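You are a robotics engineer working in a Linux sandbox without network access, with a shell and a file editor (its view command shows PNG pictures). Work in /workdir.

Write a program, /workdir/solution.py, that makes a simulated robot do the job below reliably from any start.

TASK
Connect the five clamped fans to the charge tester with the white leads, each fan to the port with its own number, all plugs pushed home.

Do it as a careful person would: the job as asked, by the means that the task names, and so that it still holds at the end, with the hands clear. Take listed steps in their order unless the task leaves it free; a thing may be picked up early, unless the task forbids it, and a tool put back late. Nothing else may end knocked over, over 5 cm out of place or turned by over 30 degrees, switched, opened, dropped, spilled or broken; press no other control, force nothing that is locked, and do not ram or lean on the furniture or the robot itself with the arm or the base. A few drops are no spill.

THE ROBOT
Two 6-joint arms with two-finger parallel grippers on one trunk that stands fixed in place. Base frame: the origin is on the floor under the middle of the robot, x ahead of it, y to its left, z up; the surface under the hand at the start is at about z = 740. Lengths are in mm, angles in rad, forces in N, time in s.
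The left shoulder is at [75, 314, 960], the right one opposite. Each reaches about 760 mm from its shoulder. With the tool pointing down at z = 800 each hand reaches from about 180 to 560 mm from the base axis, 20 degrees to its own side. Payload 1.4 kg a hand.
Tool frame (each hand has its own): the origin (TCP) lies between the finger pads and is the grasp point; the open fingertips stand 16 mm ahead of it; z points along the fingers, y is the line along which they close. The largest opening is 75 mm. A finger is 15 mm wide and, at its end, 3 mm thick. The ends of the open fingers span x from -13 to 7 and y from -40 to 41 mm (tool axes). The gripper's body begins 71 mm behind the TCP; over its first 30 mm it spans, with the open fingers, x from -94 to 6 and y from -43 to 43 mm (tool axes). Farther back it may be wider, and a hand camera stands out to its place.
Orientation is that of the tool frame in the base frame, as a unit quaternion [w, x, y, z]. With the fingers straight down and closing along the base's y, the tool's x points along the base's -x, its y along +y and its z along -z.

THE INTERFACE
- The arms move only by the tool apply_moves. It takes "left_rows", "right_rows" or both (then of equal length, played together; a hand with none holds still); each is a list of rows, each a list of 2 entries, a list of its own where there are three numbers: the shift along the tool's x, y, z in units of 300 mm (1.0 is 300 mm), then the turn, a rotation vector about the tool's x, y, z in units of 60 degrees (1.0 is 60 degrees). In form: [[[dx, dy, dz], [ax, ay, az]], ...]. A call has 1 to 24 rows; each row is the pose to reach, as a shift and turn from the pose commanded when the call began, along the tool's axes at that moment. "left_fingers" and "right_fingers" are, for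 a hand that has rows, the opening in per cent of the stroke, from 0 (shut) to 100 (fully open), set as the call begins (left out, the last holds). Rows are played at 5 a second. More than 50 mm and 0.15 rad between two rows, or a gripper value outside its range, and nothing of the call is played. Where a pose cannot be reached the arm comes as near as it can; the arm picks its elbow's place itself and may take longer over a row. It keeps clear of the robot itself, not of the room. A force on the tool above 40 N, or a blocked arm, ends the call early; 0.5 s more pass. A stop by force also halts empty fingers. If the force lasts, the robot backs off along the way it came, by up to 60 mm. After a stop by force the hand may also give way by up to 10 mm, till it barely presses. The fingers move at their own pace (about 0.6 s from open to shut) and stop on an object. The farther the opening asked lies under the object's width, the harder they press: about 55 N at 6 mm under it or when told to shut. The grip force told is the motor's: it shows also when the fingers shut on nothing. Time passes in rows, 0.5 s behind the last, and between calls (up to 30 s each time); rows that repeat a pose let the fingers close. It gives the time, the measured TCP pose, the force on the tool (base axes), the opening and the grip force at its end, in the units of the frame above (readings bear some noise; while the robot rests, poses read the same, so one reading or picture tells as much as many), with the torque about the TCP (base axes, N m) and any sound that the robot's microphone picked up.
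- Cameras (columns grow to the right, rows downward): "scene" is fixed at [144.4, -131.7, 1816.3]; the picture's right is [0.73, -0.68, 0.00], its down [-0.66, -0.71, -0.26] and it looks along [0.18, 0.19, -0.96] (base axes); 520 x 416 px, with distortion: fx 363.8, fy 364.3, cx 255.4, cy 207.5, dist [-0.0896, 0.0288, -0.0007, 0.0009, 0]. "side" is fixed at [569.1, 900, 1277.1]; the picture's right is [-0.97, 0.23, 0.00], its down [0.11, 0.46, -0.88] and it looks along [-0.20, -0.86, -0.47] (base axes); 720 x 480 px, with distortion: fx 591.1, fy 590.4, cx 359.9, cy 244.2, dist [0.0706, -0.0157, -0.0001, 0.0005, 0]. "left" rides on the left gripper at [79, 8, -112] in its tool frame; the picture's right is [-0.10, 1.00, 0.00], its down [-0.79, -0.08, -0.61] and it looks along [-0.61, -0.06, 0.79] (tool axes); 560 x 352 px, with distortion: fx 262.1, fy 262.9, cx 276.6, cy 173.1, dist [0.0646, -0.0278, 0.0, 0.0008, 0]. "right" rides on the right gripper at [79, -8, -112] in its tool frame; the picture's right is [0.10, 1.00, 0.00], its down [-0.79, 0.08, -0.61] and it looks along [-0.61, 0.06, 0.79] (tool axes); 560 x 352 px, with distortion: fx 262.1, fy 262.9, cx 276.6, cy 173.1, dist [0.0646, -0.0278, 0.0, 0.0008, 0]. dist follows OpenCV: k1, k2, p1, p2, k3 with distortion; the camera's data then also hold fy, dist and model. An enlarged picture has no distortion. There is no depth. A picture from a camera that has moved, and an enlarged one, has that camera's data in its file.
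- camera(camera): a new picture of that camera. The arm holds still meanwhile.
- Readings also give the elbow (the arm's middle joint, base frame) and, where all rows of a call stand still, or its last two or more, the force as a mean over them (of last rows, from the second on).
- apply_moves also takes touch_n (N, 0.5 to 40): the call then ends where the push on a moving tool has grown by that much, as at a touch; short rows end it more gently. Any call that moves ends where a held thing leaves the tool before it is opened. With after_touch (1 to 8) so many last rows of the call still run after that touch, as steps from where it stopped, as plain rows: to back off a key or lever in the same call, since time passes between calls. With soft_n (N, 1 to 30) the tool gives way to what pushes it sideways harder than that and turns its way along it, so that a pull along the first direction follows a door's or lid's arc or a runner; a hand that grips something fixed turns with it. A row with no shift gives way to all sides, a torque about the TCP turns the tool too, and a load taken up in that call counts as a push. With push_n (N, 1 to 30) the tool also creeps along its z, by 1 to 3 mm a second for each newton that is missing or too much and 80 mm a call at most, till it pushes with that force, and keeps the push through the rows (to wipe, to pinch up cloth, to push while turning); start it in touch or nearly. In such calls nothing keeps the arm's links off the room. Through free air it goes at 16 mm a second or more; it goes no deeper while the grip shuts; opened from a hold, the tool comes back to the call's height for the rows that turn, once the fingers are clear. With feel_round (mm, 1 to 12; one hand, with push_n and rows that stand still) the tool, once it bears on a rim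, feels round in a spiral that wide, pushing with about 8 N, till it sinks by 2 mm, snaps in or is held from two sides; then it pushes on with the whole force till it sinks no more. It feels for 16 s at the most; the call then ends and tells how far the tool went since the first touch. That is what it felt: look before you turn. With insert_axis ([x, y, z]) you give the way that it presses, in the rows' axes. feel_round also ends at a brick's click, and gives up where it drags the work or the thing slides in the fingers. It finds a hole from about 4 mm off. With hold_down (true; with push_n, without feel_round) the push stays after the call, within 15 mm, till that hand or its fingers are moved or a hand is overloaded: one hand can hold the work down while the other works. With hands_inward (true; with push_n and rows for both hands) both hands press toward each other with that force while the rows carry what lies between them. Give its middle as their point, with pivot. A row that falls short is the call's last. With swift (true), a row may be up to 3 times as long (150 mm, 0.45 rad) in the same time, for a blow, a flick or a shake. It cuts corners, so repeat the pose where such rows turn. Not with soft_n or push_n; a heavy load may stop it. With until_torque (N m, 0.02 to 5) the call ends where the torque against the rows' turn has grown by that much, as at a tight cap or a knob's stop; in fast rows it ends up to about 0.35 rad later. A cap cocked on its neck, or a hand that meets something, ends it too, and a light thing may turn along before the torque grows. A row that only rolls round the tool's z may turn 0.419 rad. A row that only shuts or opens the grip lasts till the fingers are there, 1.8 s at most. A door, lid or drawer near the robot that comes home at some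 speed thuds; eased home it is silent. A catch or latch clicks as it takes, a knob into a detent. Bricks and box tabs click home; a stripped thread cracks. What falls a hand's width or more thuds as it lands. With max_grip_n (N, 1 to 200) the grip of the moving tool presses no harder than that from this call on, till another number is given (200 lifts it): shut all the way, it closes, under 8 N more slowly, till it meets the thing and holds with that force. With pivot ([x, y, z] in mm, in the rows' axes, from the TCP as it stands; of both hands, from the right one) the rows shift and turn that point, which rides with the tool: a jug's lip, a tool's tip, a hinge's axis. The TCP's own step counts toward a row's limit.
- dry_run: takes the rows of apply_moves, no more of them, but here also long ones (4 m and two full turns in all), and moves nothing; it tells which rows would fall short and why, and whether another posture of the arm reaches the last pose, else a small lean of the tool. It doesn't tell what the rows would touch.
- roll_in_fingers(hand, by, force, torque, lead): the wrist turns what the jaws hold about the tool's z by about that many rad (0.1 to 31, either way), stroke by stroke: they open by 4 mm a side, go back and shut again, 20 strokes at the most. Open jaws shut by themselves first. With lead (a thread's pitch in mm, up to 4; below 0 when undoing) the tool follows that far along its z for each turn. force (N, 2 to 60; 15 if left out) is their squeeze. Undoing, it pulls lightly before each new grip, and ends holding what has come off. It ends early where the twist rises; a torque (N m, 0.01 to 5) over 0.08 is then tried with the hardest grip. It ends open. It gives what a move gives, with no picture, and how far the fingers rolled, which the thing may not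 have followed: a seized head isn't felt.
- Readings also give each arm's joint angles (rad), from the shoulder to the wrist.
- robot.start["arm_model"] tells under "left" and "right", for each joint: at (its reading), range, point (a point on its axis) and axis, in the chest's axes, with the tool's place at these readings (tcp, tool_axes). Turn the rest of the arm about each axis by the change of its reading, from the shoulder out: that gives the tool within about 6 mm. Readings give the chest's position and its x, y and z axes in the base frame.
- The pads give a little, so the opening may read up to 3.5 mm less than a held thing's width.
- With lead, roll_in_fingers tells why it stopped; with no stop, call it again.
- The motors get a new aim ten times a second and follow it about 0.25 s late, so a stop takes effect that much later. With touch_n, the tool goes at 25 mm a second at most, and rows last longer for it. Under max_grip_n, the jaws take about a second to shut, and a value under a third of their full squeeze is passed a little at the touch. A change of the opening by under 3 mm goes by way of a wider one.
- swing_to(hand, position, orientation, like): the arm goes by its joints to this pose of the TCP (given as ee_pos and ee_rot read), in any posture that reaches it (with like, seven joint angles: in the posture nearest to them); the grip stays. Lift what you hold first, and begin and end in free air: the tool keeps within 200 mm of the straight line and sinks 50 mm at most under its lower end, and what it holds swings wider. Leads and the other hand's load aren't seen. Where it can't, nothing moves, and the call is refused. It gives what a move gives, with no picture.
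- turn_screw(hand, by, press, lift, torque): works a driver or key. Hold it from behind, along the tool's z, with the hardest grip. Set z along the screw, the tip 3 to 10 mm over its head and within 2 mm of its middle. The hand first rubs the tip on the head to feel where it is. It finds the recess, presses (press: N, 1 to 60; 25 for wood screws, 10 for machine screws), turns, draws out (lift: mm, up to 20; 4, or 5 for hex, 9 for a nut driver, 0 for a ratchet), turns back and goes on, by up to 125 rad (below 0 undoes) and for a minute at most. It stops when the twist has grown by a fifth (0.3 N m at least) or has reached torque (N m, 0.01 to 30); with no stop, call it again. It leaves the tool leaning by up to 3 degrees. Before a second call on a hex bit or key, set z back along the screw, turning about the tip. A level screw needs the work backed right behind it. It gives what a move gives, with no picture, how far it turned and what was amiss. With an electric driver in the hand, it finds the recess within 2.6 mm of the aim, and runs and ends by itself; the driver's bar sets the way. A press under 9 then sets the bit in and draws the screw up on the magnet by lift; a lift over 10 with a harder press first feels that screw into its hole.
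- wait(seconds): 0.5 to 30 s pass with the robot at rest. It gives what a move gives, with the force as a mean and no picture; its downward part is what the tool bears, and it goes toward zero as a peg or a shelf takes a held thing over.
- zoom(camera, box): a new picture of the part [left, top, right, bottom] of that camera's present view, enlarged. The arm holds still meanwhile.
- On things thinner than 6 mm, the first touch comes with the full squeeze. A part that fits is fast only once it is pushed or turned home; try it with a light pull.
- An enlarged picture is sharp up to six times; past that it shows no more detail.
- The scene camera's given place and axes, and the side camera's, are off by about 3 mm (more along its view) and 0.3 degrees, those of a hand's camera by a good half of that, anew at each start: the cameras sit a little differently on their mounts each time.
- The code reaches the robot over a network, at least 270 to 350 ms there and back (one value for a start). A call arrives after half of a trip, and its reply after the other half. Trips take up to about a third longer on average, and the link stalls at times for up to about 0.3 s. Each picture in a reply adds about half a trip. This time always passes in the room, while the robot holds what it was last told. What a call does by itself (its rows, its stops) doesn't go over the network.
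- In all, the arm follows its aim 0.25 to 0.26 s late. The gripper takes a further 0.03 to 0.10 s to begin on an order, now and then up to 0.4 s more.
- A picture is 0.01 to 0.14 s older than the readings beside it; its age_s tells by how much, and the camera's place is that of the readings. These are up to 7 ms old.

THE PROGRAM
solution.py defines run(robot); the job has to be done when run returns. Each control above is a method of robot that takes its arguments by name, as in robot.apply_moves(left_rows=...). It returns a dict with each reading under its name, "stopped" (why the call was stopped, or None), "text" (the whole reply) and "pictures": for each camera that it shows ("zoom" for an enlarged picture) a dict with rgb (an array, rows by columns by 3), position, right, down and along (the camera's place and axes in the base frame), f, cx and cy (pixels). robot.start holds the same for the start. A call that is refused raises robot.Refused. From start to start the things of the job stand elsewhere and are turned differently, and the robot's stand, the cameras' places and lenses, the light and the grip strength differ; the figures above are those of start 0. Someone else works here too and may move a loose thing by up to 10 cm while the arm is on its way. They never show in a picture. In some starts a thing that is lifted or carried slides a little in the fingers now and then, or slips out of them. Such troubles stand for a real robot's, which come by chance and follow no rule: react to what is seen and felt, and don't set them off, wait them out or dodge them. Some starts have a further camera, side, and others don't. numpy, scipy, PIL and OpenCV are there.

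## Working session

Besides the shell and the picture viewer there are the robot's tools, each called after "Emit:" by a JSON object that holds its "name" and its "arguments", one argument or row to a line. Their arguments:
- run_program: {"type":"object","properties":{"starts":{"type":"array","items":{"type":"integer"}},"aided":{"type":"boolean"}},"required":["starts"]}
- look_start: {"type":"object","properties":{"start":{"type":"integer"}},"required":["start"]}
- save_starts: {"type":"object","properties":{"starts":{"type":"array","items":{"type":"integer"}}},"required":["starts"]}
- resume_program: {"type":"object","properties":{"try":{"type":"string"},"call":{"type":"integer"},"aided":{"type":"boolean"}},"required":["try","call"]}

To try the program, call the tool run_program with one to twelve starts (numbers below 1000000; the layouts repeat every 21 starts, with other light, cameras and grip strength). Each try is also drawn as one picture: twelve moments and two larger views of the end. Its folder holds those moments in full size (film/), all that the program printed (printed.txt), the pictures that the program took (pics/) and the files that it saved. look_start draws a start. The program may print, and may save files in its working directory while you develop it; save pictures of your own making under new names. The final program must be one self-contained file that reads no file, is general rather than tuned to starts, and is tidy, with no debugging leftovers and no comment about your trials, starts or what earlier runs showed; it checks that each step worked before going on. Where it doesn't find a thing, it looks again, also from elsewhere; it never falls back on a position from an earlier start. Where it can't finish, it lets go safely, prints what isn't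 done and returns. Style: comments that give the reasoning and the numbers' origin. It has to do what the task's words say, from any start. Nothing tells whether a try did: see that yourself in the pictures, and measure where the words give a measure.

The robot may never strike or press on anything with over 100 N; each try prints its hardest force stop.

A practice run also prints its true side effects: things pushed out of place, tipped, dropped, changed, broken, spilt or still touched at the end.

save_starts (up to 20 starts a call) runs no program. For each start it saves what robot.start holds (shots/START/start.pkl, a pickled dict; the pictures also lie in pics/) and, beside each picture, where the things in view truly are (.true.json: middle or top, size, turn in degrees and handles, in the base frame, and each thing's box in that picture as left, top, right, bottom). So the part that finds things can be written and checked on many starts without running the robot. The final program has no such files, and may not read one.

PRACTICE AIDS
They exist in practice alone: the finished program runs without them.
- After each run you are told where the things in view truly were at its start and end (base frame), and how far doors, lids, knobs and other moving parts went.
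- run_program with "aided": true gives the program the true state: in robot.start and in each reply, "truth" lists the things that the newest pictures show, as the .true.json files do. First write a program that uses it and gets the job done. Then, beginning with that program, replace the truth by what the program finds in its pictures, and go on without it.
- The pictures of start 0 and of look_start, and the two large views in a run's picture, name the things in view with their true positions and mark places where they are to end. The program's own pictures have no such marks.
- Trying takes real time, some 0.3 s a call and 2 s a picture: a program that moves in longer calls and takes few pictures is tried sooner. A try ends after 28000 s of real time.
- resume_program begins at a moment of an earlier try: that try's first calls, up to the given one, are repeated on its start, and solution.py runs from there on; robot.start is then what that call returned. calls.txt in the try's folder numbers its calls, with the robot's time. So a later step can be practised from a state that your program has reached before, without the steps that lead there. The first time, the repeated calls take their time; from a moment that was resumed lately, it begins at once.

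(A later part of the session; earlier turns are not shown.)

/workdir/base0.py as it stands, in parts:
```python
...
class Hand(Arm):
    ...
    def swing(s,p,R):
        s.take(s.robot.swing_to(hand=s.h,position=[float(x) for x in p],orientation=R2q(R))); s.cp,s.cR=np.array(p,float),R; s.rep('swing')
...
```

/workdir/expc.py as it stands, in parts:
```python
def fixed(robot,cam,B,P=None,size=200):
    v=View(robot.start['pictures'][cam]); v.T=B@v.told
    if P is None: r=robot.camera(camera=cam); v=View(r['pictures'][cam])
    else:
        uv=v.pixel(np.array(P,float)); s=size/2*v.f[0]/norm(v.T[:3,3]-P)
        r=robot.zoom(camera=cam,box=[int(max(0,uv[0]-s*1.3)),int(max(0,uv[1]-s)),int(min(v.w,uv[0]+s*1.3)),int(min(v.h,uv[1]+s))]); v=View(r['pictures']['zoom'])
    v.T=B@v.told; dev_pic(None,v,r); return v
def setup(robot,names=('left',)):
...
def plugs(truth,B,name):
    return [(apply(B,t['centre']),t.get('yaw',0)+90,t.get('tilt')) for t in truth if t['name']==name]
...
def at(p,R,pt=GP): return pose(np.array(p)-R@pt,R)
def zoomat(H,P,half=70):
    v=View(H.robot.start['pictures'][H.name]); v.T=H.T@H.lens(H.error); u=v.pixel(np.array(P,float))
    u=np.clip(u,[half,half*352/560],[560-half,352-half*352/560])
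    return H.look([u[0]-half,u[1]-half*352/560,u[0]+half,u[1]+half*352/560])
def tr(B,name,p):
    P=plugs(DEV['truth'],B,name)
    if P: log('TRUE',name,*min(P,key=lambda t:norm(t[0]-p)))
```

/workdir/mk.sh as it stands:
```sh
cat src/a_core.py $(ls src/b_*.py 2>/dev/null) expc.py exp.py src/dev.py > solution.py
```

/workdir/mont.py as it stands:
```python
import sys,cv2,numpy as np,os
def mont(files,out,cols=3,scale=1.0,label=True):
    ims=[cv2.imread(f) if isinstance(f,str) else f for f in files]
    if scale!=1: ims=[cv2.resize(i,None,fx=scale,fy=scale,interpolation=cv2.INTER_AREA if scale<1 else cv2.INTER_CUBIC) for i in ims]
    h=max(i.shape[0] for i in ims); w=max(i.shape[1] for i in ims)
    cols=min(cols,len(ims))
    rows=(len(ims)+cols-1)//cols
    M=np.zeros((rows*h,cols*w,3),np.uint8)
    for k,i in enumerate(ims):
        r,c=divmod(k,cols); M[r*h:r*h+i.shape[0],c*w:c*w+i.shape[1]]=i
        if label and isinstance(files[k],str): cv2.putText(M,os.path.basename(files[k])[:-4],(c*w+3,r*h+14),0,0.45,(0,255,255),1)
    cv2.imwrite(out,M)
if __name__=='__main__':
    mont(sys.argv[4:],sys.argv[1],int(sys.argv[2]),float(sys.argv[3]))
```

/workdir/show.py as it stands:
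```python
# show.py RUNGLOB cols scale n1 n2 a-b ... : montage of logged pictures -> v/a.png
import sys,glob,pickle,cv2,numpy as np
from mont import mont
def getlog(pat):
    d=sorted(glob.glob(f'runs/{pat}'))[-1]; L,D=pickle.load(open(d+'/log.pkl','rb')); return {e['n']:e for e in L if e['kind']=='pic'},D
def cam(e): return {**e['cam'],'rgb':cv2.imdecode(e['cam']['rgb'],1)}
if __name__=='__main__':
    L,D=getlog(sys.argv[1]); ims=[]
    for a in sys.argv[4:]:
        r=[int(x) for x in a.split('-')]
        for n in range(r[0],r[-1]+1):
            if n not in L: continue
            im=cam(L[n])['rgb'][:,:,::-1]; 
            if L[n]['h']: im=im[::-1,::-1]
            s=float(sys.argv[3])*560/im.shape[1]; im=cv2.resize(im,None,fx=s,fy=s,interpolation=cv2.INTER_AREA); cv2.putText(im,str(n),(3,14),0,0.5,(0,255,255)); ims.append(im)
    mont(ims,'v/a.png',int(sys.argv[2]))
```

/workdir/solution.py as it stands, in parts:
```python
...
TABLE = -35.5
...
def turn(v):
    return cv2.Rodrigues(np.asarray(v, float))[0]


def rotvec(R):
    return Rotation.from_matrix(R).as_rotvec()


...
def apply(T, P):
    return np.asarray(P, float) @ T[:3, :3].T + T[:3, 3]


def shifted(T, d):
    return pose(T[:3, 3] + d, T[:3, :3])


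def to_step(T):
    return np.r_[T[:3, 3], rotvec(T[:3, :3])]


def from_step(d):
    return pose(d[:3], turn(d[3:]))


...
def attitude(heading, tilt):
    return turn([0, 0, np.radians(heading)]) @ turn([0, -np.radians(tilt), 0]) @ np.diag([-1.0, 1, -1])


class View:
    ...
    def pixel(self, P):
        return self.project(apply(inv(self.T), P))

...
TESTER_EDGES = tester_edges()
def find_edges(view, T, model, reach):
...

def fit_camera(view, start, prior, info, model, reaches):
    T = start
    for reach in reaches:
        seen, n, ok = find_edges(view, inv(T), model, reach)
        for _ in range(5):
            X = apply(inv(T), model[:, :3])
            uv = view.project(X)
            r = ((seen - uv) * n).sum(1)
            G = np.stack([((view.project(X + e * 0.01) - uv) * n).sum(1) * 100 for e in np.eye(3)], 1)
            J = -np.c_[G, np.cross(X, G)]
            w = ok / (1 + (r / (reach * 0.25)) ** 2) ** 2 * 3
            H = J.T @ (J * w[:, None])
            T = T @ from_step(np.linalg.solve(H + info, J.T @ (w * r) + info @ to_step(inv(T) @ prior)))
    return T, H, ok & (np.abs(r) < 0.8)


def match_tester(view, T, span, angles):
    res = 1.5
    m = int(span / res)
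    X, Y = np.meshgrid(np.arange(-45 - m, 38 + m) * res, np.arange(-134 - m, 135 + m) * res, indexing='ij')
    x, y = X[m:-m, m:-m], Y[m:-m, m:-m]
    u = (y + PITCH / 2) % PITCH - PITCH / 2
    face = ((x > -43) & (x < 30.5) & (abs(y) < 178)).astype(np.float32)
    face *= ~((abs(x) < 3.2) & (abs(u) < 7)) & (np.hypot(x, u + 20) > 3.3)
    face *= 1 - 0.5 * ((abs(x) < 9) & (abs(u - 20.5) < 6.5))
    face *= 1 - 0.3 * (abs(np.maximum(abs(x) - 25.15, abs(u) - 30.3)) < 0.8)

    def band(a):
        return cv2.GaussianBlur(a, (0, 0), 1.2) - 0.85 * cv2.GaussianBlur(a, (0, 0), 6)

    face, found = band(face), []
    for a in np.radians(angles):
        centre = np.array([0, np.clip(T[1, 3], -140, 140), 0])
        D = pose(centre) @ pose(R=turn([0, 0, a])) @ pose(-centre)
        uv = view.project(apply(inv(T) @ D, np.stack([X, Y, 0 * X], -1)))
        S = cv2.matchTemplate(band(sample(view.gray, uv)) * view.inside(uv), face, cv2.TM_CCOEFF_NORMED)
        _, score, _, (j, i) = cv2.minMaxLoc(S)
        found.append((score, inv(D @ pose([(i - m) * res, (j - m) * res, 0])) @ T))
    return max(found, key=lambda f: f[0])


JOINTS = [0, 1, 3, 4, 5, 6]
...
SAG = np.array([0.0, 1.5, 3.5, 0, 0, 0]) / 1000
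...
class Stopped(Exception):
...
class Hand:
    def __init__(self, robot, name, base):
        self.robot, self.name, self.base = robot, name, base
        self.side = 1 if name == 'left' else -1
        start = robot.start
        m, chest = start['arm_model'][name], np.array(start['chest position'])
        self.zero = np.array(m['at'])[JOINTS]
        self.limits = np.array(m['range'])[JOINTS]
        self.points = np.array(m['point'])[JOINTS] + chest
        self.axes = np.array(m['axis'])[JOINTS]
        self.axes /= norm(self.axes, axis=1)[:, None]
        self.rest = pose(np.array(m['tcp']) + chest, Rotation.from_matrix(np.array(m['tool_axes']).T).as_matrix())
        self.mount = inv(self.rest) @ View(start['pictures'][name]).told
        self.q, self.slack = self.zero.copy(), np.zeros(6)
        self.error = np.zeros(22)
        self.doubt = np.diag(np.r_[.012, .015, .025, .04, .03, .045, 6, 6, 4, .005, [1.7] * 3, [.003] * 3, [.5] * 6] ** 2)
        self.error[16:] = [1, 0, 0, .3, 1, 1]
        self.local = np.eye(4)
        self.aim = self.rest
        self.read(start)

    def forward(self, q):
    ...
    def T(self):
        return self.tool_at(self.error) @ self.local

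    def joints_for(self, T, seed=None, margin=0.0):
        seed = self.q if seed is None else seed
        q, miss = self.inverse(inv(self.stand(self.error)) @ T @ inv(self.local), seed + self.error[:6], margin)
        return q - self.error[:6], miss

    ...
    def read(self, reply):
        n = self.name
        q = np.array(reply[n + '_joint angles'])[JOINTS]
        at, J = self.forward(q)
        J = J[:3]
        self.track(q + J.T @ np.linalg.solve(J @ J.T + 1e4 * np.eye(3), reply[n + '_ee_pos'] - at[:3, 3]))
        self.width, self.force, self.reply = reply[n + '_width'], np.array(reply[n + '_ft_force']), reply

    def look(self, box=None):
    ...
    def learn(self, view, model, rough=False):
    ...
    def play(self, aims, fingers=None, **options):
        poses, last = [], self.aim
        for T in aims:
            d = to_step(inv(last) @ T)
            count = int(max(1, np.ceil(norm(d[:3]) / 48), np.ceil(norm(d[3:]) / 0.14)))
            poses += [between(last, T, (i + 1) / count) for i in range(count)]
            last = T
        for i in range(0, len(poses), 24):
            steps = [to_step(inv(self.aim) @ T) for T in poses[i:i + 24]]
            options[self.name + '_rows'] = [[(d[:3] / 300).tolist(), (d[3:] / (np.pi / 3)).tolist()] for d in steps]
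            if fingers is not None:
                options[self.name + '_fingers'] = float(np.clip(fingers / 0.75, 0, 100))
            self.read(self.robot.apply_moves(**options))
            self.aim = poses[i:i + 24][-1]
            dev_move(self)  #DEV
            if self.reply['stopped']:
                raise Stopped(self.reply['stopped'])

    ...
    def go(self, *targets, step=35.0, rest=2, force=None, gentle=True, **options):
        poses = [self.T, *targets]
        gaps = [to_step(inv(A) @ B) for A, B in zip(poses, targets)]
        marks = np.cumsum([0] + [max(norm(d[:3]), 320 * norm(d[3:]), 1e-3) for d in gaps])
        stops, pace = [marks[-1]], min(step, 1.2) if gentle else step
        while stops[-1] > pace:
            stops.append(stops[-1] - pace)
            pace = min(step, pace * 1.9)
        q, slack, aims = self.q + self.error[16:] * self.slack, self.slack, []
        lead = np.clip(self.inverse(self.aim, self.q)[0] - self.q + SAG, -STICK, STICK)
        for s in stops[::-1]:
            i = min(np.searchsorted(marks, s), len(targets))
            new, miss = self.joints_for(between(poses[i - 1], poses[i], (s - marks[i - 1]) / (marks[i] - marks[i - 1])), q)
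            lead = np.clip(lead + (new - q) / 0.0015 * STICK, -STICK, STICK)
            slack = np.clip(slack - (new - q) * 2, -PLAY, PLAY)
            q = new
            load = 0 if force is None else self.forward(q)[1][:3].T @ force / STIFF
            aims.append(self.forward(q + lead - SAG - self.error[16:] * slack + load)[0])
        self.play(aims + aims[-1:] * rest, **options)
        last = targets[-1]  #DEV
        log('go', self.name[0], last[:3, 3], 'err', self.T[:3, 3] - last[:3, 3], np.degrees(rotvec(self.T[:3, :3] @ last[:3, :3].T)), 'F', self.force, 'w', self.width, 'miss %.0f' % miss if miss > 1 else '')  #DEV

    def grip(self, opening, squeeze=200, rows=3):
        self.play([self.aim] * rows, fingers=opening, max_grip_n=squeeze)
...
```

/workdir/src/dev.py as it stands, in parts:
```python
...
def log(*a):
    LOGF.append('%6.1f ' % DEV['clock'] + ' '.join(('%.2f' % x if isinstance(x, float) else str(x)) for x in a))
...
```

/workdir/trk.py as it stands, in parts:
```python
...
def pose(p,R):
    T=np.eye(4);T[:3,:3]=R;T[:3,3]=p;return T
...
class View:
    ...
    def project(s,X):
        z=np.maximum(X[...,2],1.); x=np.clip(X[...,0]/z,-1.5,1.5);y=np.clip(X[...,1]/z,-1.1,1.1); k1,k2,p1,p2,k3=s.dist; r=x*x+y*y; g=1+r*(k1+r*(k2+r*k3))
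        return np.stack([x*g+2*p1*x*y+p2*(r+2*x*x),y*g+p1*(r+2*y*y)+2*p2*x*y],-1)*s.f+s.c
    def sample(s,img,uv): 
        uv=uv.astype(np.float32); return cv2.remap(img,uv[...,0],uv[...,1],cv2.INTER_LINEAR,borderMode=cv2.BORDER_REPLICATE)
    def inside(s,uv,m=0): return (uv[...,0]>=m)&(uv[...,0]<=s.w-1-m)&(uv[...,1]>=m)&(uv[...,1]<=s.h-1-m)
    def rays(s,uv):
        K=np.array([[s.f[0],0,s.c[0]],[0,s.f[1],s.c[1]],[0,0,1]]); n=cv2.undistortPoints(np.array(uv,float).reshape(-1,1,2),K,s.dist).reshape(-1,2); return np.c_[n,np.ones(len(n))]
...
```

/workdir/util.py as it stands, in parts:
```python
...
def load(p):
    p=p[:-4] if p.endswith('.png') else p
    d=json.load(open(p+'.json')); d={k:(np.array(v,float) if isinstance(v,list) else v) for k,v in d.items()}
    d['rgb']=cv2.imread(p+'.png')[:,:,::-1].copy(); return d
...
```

View /workdir/v/a.png

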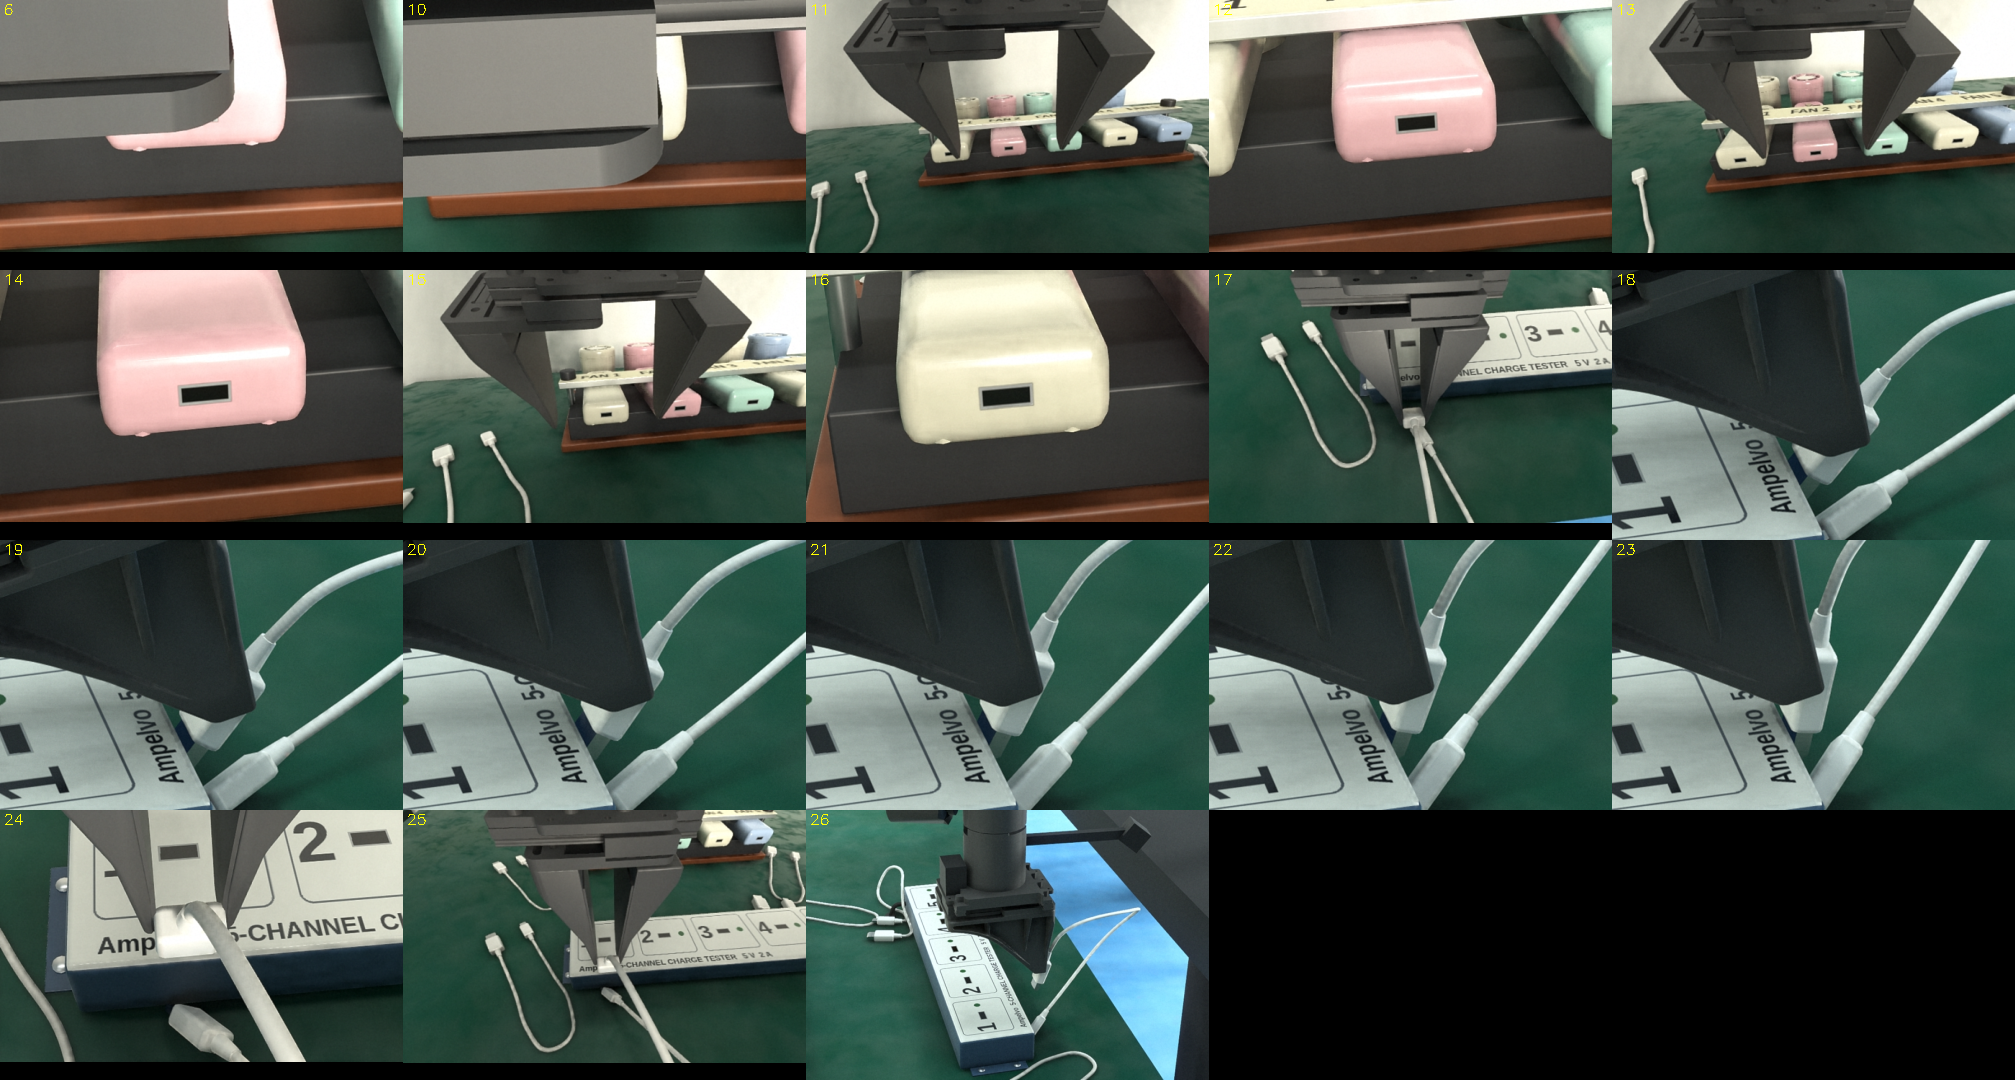

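```bash
cd /workdir
cat > an3.py <<'EOF'
exec(open('src/a_core.py').read())
import pickle
from show import getlog,cam
np.set_printoptions(precision=1,suppress=True,linewidth=200)
def socks(v):
    out=[]
    for k in range(5):
        P=np.array([178,140-70*k,17.]); Y,Z=np.meshgrid(np.arange(-18,18.1,.25),np.arange(-14,14.1,.25))
        uv=v.pixel(P+np.stack([0*Y,Y,Z],-1))
        if not v.inside(uv).all(): continue
        im=sample(v.gray,uv); t=(1-((abs(Y)<5.2)&(abs(Z)<2))).astype(np.float32)[36:-36,36:-36]
        S=cv2.matchTemplate(im,cv2.GaussianBlur(t,(0,0),2),cv2.TM_CCOEFF_NORMED); _,m,_,l=cv2.minMaxLoc(S)
        if m>0.85: out.append((k,P+[0,(l[0]-36)*.25,(l[1]-36)*.25]))
    return out
for s in (0,1,3):
    A=np.zeros((3,3));b=np.zeros(3);rays=[]
    V=[]
    for e,c in zip([e for e in pickle.load(open(f'runs/003_start{s}/log.pkl','rb')) if e['kind']=='pic'],pickle.load(open('cal.pkl','rb'))[s]):
        v=View(e['cam']); B={0:[393,20,775],1:[396.5,66,775],3:[441.5,23.5,775]}[s]; T=shifted(c['T'],-np.array(B))
        v.T,H,ok=fit_camera(v,T,T,np.diag([.01]*3+[100]*3),TESTER_EDGES,(3,2,2))
        if ok.sum()>180: V.append(v)
    if s==0:
        L,D=getlog('005*')
        for n in range(11,17): v=View(cam(L[n])); v.T=L[n]['T']; V.append(v)
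    for v in V:
        for k,P in socks(v):
            r=P-v.T[:3,3]; r/=norm(r); M=np.eye(3)-np.outer(r,r); o=P-[0,140-70*k,0]; A+=M;b+=M@o; rays.append((k,o,r))
    x=np.linalg.solve(A,b); print(s,len(rays),x,[np.mean([(o+r*(x[0]-o[0])/r[0])[1:] for kk,o,r in rays if kk==k],0) for k in range(5)],np.std([(o+r*(x[0]-o[0])/r[0])[1:] for kk,o,r in rays],0))
EOF
python3 an3.py
```

```text
0 69 [178.4  -0.2  16.2] [array([-0.1, 16. ]), array([-0.4, 15.9]), array([-0.2, 16.4]), array([-0.3, 16.3]), array([-0.4, 16.6])] [0.7 1.1]
1 48 [178.7   0.1  16.2] [array([-0.1, 16.1]), array([-0., 16.]), array([-0.1, 16.1]), array([-0.1, 16.4]), array([-0.2, 16. ])] [0.2 0.9]
3 54 [178.9  -0.1  16. ] [array([-0.1, 15.9]), array([-0.1, 16.1]), array([ 0.1, 15.8]), array([-0.2, 16.2]), array([-0.1, 16.1])] [0.4 0.8]
```

```bash
cd /workdir
cat >> expc.py <<'EOF'
def resync(H):
    H.swing(H.forward(H.q)[0])
EOF
cat > exp.py <<'EOF'
def run(robot):
    B,(H,)=setup(robot)
    P=plugs(robot.start['truth'],B,'wide plug'); pw,hd,_=min(P,key=lambda t:norm(t[0][:2]-[30,280]))
    P=plugs(robot.start['truth'],B,'small plug'); p,hd,_=min(P,key=lambda t:norm(t[0][:2]-[50,240])); log(p,hd)
    for q,h,a in (([70,200,20],0,-15),([30,190,10],70,20)):
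        H.go(shifted(H.T,[0,0,40]),pose(np.array(q)+[0,0,60],attitude(h,a)),pose(np.array(q)+[0,0,25],attitude(h,a))); H.learn(H.look(),TESTER_EDGES); zoomat(H,p,60); zoomat(H,pw,60)
    R=attitude(hd,28); p=p.copy(); p[2]=TABLE+7
    H.go(shifted(H.T,[0,0,60]),at(p+[0,0,100],R),at(p+[0,0,20],R),fingers=30)
    H.go(at(p+[0,0,0],R),step=8); zoomat(H,p)
    H.grip(0); zoomat(H,p); tr(B,'small plug',p)
    R=attitude(0,28)
    H.go(shifted(H.T,[0,0,120])); H.look([200,80,340,168])
    H.go(at([120,70,120],R),at([150,70,16],R)); H.look(); H.look([200,80,340,168]); fixed(robot,'side',B,[100,70,15],260); tr(B,'small plug',H.T[:3,3])
    H.go(at([157,70,16],R),step=3); H.look([200,80,340,168]); fixed(robot,'side',B,[170,70,15],80)
    ax=H.aim[:3,:3].T@[1,0,0]
    try: H.play([H.aim]*4,push_n=15,feel_round=4,insert_axis=ax.tolist())
    except Stopped as e: log('stopped',e)
    log(H.T[:3,3],np.degrees(rotvec(H.T[:3,:3]@R.T)),H.force)
    H.look([200,80,340,168]); fixed(robot,'side',B,[170,70,15],80); tr(B,'small plug',H.T[:3,3])
    H.grip(30); log(H.T[:3,3])
    H.play([shifted(H.aim,[-30,0,40])]); resync(H)
    H.go(at([120,70,100],attitude(0,10))); H.look(); fixed(robot,'side',B,[100,70,15],260); tr(B,'small plug',[170,70,15]); tr(B,'wide plug',[170,70,15])
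EOF
sh mk.sh
```

```text
(no output)
```

Emit:
{"name": "run_program", "arguments": {
  "starts": [0],
  "aided": true
}}

```text
start 0: the program ran to its end; ended at 74 s after 40 calls; force stops 0; side effects: none; picture: runs/006_start0/film.png
truly, at the start (base frame, mm): charging lead middle [543.0, 265.0, 742.0]; wide plug middle [603.0, 335.0, 744.0], turned -54.0 degrees; small plug middle [628.0, 301.0, 744.0], turned -54.0 degrees; charging lead middle [449.0, 347.0, 742.0]; wide plug middle [538.0, 374.0, 744.0], turned -86.0 degrees; small plug middle [541.0, 332.0, 744.0], turned -86.0 degrees; charging lead middle [355.0, 238.0, 742.0]; wide plug middle [424.0, 300.0, 744.0], turned -61.0 degrees; small plug middle [444.0, 263.0, 744.0], turned -61.0 degrees; charging lead middle [437.0, -157.0, 757.0]; wide plug middle [464.0, -85.0, 744.0], turned -104.0 degrees; small plug middle [455.0, -125.0, 745.0], turned -104.0 degrees; charging lead middle [521.0, -167.0, 742.0]; wide plug middle [610.0, -195.0, 744.0], turned -121.0 degrees; small plug middle [588.0, -231.0, 744.0], turned -121.0 degrees
truly, at the end (base frame, mm): charging lead middle [543.0, 265.0, 742.0]; wide plug middle [603.0, 335.0, 744.0], turned -54.0 degrees; small plug middle [628.0, 301.0, 744.0], turned -54.0 degrees; charging lead middle [449.0, 347.0, 742.0]; wide plug middle [538.0, 374.0, 744.0], turned -86.0 degrees; small plug middle [541.0, 332.0, 744.0], turned -86.0 degrees; charging lead middle [355.0, 238.0, 742.0]; wide plug middle [424.0, 300.0, 744.0], turned -61.0 degrees; small plug middle [444.0, 263.0, 744.0], turned -61.0 degrees; charging lead middle [437.0, -157.0, 757.0]; wide plug middle [464.0, -85.0, 744.0], turned -104.0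 degrees; small plug middle [455.0, -125.0, 745.0], turned -104.0 degrees; charging lead middle [521.0, -167.0, 742.0]; wide plug middle [610.0, -195.0, 744.0], turned -121.0 degrees; small plug middle [588.0, -231.0, 744.0], turned -121.0 degrees
```

```bash
cd /workdir; grep -v PIC runs/006*/log.txt | tail -n +11; python3 show.py '006*' 5 0.72 6 7 9-30
```

```text
  15.2 [ 51.  242.  -31.5] 29.00
  18.7 TEXT ['left hand out of reach, approached as far as the arm can: row 10 (row 10: joint 4 at its end (1 is at the shoulder); short by 18.0 mm and 0.07 rad)']
  18.7 go l [ 70. 200.  45.] err [ 9.7  0.3 17.1] [-0.5 -3.6 -0.2] F [ 1.7 -0.6  0.5] w 74.90 
  18.7 learn left 40 [-0.  1.  1.] [-0.2  0.2 -0. ] chi 2.91
  25.5 go l [ 30. 190.  35.] err [ 7.5 -0.4 26.6] [-0.7 -3.8  0.1] F [ 1.6 -0.4  1.1] w 74.90 
  25.5 learn left 10 [ 0.3 -0.6 -0.6] [0. 0. 0.] chi 0.20
  31.6 go l [ 45.8 239.1  -1.5] err [ 9.1 -1.4 26.7] [-0.5 -3.7  0.1] F [0.7 0.1 1.6] w 30.00 
  34.5 go l [ 45.8 239.1 -21.5] err [10.9 -1.8 28. ] [-0.5 -3.9 -0.1] F [-0.6  0.4  1.1] w 30.00 
  36.7 TRUE small plug [ 51.  242.  -31.5] 29.00 90
  40.3 go l [ 56.6 238.1 127. ] err [ 2.1 -0.4 31.5] [-0.8 -4.7 -0. ] F [ 0.6 -0.4 -1.7] w 0.00 
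  44.7 go l [144.  70.  23.] err [ 8.5  0.4 39.4] [-0.5 -4.   0.4] F [-3.3  1.7 -0.5] w 0.00 
  44.7 TRUE small plug [ 51.  242.  -31.5] 29.00 90
  50.6 go l [151.  70.  23.] err [ 8.9 -1.5 40.1] [-0.6 -4.5 -0. ] F [-2.8  0.4 -0.2] w 0.00 
  64.6 TEXT ['left hand out of reach, approached as far as the arm can: row 4 (row 4: the arm is stretched; short by 0.0 mm and 0.0 rad)']
  64.6 [237.   68.7  69.3] [-0.7 -4.9 -0. ] [-2.3  1.   1.3]
  64.6 TRUE small plug [235.  280.  -31.5] 36.00 90
  67.4 [236.1  68.8  66.6]
  72.8 go l [116.5  70.  108.5] err [ 4.  -0.9  0.4] [-0.1 -0.8 -0.1] F [0.4 0.2 0.3] w 30.00 
  72.8 TRUE small plug [ 51.  242.  -31.5] 29.00 90
  72.8 TRUE wide plug [  71.  -106.   -31.5] -14.00 90
```

View /workdir/v/a.png

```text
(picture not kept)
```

```bash
cd /workdir
cat > exp.py <<'EOF'
def run(robot):
    H=Hand(robot,'left',np.eye(4)); H.swing(pose([350,250,950],attitude(0,0)))
    def test(q):
        d=to_step(inv(H.aim)@H.forward(q)[0]); n=12
        ds=[to_step(inv(H.aim)@H.forward(H.q+(q-H.q)*(i+1)/n)[0]) for i in range(n)]
        return robot.dry_run(left_rows=[[(d[:3]/300).tolist(),(d[3:]/(np.pi/3)).tolist()] for d in ds])['text']
    log(H.q,H.limits)
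    for j,vals in ((3,(1.35,1.42,1.47,1.51,1.53)),(5,(1.9,2.0,2.04,-2.0)),(2,(0.7,0.5,0.4,0.3,0.25,2.6,2.9))):
        for v in vals:
            q=H.q.copy(); q[j]=v
            if j==2: q[1]=1.2 if v<1 else -0.3; q[3]=0.8 if v<1 else 0
            log(j,v,test(q)[:170].replace('\n',' '))
EOF
sh mk.sh
```

```text
(no output)
```

Emit:
{"name": "run_program", "arguments": {
  "starts": [0],
  "aided": true
}}

```text
start 0: the program ran to its end; ended at 8 s after 17 calls; force stops 0; side effects: none; picture: runs/007_start0/film.png
truly, at the start (base frame, mm): charging lead middle [543.0, 265.0, 742.0]; wide plug middle [603.0, 335.0, 744.0], turned -54.0 degrees; small plug middle [628.0, 301.0, 744.0], turned -54.0 degrees; charging lead middle [449.0, 347.0, 742.0]; wide plug middle [538.0, 374.0, 744.0], turned -86.0 degrees; small plug middle [541.0, 332.0, 744.0], turned -86.0 degrees; charging lead middle [355.0, 238.0, 742.0]; wide plug middle [424.0, 300.0, 744.0], turned -61.0 degrees; small plug middle [444.0, 263.0, 744.0], turned -61.0 degrees; charging lead middle [437.0, -157.0, 757.0]; wide plug middle [464.0, -85.0, 744.0], turned -104.0 degrees; small plug middle [455.0, -125.0, 745.0], turned -104.0 degrees; charging lead middle [521.0, -167.0, 742.0]; wide plug middle [610.0, -195.0, 744.0], turned -121.0 degrees; small plug middle [588.0, -231.0, 744.0], turned -121.0 degrees
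truly, at the end (base frame, mm): charging lead middle [543.0, 265.0, 742.0]; wide plug middle [603.0, 335.0, 744.0], turned -54.0 degrees; small plug middle [628.0, 301.0, 744.0], turned -54.0 degrees; charging lead middle [449.0, 347.0, 742.0]; wide plug middle [538.0, 374.0, 744.0], turned -86.0 degrees; small plug middle [541.0, 332.0, 744.0], turned -86.0 degrees; charging lead middle [355.0, 238.0, 742.0]; wide plug middle [424.0, 300.0, 744.0], turned -61.0 degrees; small plug middle [444.0, 263.0, 744.0], turned -61.0 degrees; charging lead middle [437.0, -157.0, 757.0]; wide plug middle [464.0, -85.0, 744.0], turned -104.0 degrees; small plug middle [455.0, -125.0, 745.0], turned -104.0 degrees; charging lead middle [521.0, -167.0, 742.0]; wide plug middle [610.0, -195.0, 744.0], turned -121.0 degrees; small plug middle [588.0, -231.0, 744.0], turned -121.0 degrees
```

```bash
cd /workdir; cat $(ls -d runs/* | tail -1)/log.txt
```

```text
   0.0 [0.2 0.2 1.7 1.2 1.6 0.1] [[-2.6  3. ]
 [-1.5  2.1]
 [ 0.   3.1]
 [-1.5  1.5]
 [ 0.   3.1]
 [-2.1  2.1]]
   0.0 3 1.35 every row is in reach
   0.0 3 1.42 every row is in reach
   0.0 3 1.47 every row is in reach
   0.0 3 1.51 every row is in reach
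   0.0 3 1.53 every row is in reach
   0.0 5 1.90 every row is in reach
   0.0 5 2.00 every row is in reach
   0.0 5 2.04 every row is in reach
   0.0 5 -2.00 every row is in reach
   0.0 2 0.70 every row is in reach
   0.0 2 0.50 every row is in reach
   0.0 2 0.40 every row is in reach
   0.0 2 0.30 every row is in reach
   0.0 2 0.25 every row is in reach
   0.0 2 2.60 every row is in reach
   0.0 2 2.90 left hand would fall short: row 12 (row 12: the arm would meet the robot's body; short by 10.0 mm and 0.035 rad; no clear posture reaches the last pose from here; it does
```

```bash
cd /workdir; python3 - <<'EOF'
s=open('src/a_core.py').read()
a=s.index("def fit_camera"); b=s.index("def match_tester")
s=s[:a]+'''def edge_errors(view, X, seen, n, ok, reach):
    uv = view.project(X)
    r = ((seen - uv) * n).sum(1)
    slope = np.stack([((view.project(X + e * 0.01) - uv) * n).sum(1) * 100 for e in np.eye(3)], 1)
    return r, slope, ok / (1 + (r / (reach * 0.25)) ** 2) ** 2


def fit_camera(view, start, prior, info, model, reaches):
    T = start
    for reach in reaches:
        seen, n, ok = find_edges(view, inv(T), model, reach)
        for _ in range(5):
            X = apply(inv(T), model[:, :3])
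            r, G, w = edge_errors(view, X, seen, n, ok, reach)
            J = -np.c_[G, np.cross(X, G)]
            H = 3 * J.T @ (J * w[:, None])
            T = T @ from_step(np.linalg.solve(H + info, 3 * J.T @ (w * r) + info @ to_step(inv(T) @ prior)))
    return T, H, ok & (np.abs(r) < 0.8)


'''+s[b:]
s=s.replace("""        self.limits = np.array(m['range'])[JOINTS]
""","""        self.limits = np.array(m['range'])[JOINTS] + [0.01, -0.01]
        self.limits[2] = 0.3, 2.85
""")
s=s.replace("def joints_for(self, T, seed=None, margin=0.0)","def joints_for(self, T, seed=None, margin=0.08)")
s=s.replace("aims.append(self.forward(q + lead - SAG - self.error[16:] * slack + load)[0])","aims.append(self.forward(np.clip(q + lead - SAG - self.error[16:] * slack + load, *self.limits.T))[0])")
s=s.replace("""            if self.reply['stopped']:
                raise Stopped(self.reply['stopped'])""","""            if self.reply['stopped'] or 'out of reach' in self.reply['text']:
                raise Stopped(self.reply['stopped'] or 'out of reach')""")
open('src/a_core.py','w').write(s)
EOF
cat > src/b_plug.py <<'EOF'


class Shape:
    def __init__(self, name, length, width, thick, radius, nose, nose_width, nose_thick, tail, tail_radius):
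        self.name, self.length, self.width, self.thick, self.nose = name, length, width, thick, nose
        self.tip = np.array([length / 2 + nose, 0, 0])
        self.end = np.array([-length / 2 - tail, 0, 0])
        signs = np.array([[x, y, z] for x in (-1, 1) for y in (-1, 1) for z in (-1, 1)])
        ball = np.array([[x, y, z] for x in (0, 1) for y in (0, 1) for z in (0, 1)][1:], float)
        ball /= norm(ball, axis=1)[:, None]
        self.body = (signs[:, None] * (np.array([length, width, thick]) / 2 - radius + radius * ball)).reshape(-1, 3)
        self.metal = np.array([[length / 2 + x, y * (nose_width / 2 - t), z * (nose_thick / 2 - t)]
                               for x, t in ((0, 0), (nose - 2.5, 0), (nose, 0.8)) for y in (-1, 1) for z in (-1, 1)])
        ring = np.linspace(0, 2 * np.pi, 12, endpoint=False)
        self.sleeve = np.array([[-length / 2 - x, r * np.cos(a), r * np.sin(a)]
                                for x, r in ((0, tail_radius), (tail, 2.3)) for a in ring])

    def outline(self, view, C):
        parts = [self.body, self.sleeve, self.metal]
        pixels = [view.project(apply(C, P)).astype(np.float32) for P in parts]
        hulls = [cv2.convexHull(uv, returnPoints=False).ravel() for uv in pixels]
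        rows = []
        for k in range(3):
            P = parts[k][hulls[k]]
            D = np.roll(P, -1, 0) - P
            px = pixels[k][hulls[k]]
            marks = np.r_[0, np.cumsum(norm(np.roll(px, -1, 0) - px, axis=1))]
            at = np.arange(0, marks[-1], max(1.2, 0.5 * view.f[0] / C[2, 3]))
            i = np.searchsorted(marks, at, 'right') - 1
            Q = P[i] + D[i] * ((at - marks[i]) / (marks[i + 1] - marks[i]))[:, None]
            uv = view.project(apply(C, Q))
            keep = Q[:, 0] > self.end[0] + 0.5
            for j in {0, 1, 2} - {k}:
                corners = pixels[j][hulls[j]]
                sides = np.roll(corners, -1, 0) - corners
                normals = np.c_[sides[:, 1], -sides[:, 0]] / (norm(sides, axis=1)[:, None] + 1e-9)
                keep &= ((uv[:, None] - corners) * normals).sum(2).max(1) > 1.5
            rows.append(np.c_[Q, D[i] / norm(D[i], axis=1)[:, None], 0.1 * (parts[k].mean(0) - Q), np.ones(len(Q)), np.full(len(Q), k)][keep])
        return np.vstack(rows)


WIDE = Shape('wide', 22, 16, 8.5, 1.6, 12, 12, 4.5, 9, 3.2)
SMALL = Shape('small', 20, 12, 7.5, 1.6, 8, 8.4, 2.8, 9, 3.0)


def fit_plug(view, shape, start, prior, sigma, reaches):
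    P, info = start, np.diag(np.asarray(sigma, float) ** -2)
    for reach in reaches:
        model = shape.outline(view, inv(view.T) @ P)
        seen, n, ok = find_edges(view, inv(view.T) @ P, model, reach)
        for _ in range(4):
            C = inv(view.T) @ P
            r, G, w = edge_errors(view, apply(C, model[:, :3]), seen, n, ok, reach)
            G = G @ C[:3, :3]
            w = w * np.array([1, .5, .2])[model[:, 10].astype(int)]
            J = np.c_[G, np.cross(model[:, :3], G)]
            P = P @ from_step(np.linalg.solve(J.T @ (J * w[:, None]) + info, J.T @ (w * r) + info @ to_step(inv(P) @ prior)))
    good = ok & (np.abs(r) < 0.4 * reaches[-1])
    view.fitted = model, r, ok, good, P  #DEV
    return P, good[model[:, 10] == 0].mean()
EOF
cat > dv.py <<'EOF'
import glob,pickle,sys
for f in ['src/a_core.py']+sorted(glob.glob('src/b_*.py')): exec(compile(open(f).read(),f,'exec'))
from show import getlog,cam
from mont import mont
np.set_printoptions(precision=2,suppress=True,linewidth=200)
def log(*a): pass
def mkview(e):
    v=View(cam(e)); v.T=e['T']; return v
def drawfit(v,size=300,half=None):
    model,r,ok,good,P=v.fitted; uv=v.pixel(apply(P,model[:,:3])); c=v.pixel(P[:3,3]); half=half or 26*v.f[0]/apply(inv(v.T),P[:3,3])[2]; s=size/2/half
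    im=cv2.warpAffine(v.rgb[:,:,::-1].copy(),np.array([[s,0,size/2-s*c[0]],[0,s,size/2-s*c[1]]]),(size,size),flags=cv2.INTER_CUBIC)
    for u,g in zip(uv,good): cv2.circle(im,tuple(np.round((u-c)*s+size/2).astype(int)),1,(255,0,0) if g else (0,0,255),-1)
    return im[::-1,::-1].copy()
EOF
cat > an4.py <<'EOF'
from dv import *
from scipy.optimize import minimize
L,D=getlog('006*');L4,_=getlog('004*')
data={'small':[(mkview(L[n]),[51,242],29) for n in (6,9,10,11,12)]+[(mkview(L4[10]),[148,311],4)],'wide':[(mkview(L[n]),[31,279],29) for n in (7,9,10)]+[(mkview(L4[7]),[145,353],4),(mkview(L4[10]),[210,314],36)]}
data['small'].pop()
ims=[]
for name,x0 in (('small',[20,7.5,1.6,8,8.4,3.0]),('wide',[22,8.5,1.6,12,12,3.2])):
    W=12 if name=='small' else 16
    mk=lambda x:Shape(name,x[0],W,x[1],x[2],x[3],x[4],2.8 if W==12 else 4.5,9,x[5])
    Ps=[]
    for v,p,h in data[name]:
        P0=pose([*p,TABLE+4.2],turn([0,0,np.radians(h)]))
        P,s=max((fit_plug(v,mk(x0),shifted(P0,[a,b,0]),P0,[9,9,3,.01,.01,.3],(25,15,8,5,3)) for a in (-4,0,4) for b in (-3,0,3)),key=lambda t:t[1]); Ps.append((P,P0))
    def cost(x):
        c=[]
        for (v,_,_),(P,P0) in zip(data[name],Ps):
            fit_plug(v,mk(x),P,P0,[9,9,3,.01,.01,.3],(8,5)); m,r,ok,g,_=v.fitted; c.append(np.mean(np.where(ok,np.log(1+np.minimum(r*r,16)),2.8)))
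        return np.mean(c)
    o=minimize(cost,x0,method='Nelder-Mead',options=dict(maxfev=300,initial_simplex=np.vstack([x0,x0+np.eye(6)*0.6]))); print(name,o.x,o.fun)
    for (v,_,_),(P,P0) in zip(data[name],Ps):
        P,s=fit_plug(v,mk(o.x),P,P0,[9,9,3,.01,.01,.3],(8,5,3)); print(P[:3,3],s); ims.append(drawfit(v,360))
mont(ims,'v/a.png',5)
EOF
python3 an4.py
```

```text
small [21.16  7.82  1.96  6.22  8.07  3.06] 0.09808707598798302
[ 46.15 246.95 -19.36] 1.0
[ 46.25 232.42 -22.62] 1.0
[ 46.25 232.53 -22.73] 1.0
[ 41.36 242.11 -27.05] 1.0
[ 41.31 242.16 -27.07] 1.0
wide [24.01  9.24  2.11  8.68 12.07  3.33] 0.2638804807864965
[ 26.   284.3  -26.29] 1.0
[ 27.53 274.47 -28.59] 1.0
[ 27.5  274.53 -28.66] 1.0
[138.46 357.48 -32.43] 0.9438202247191011
[204.8  320.14 -31.38] 1.0
```

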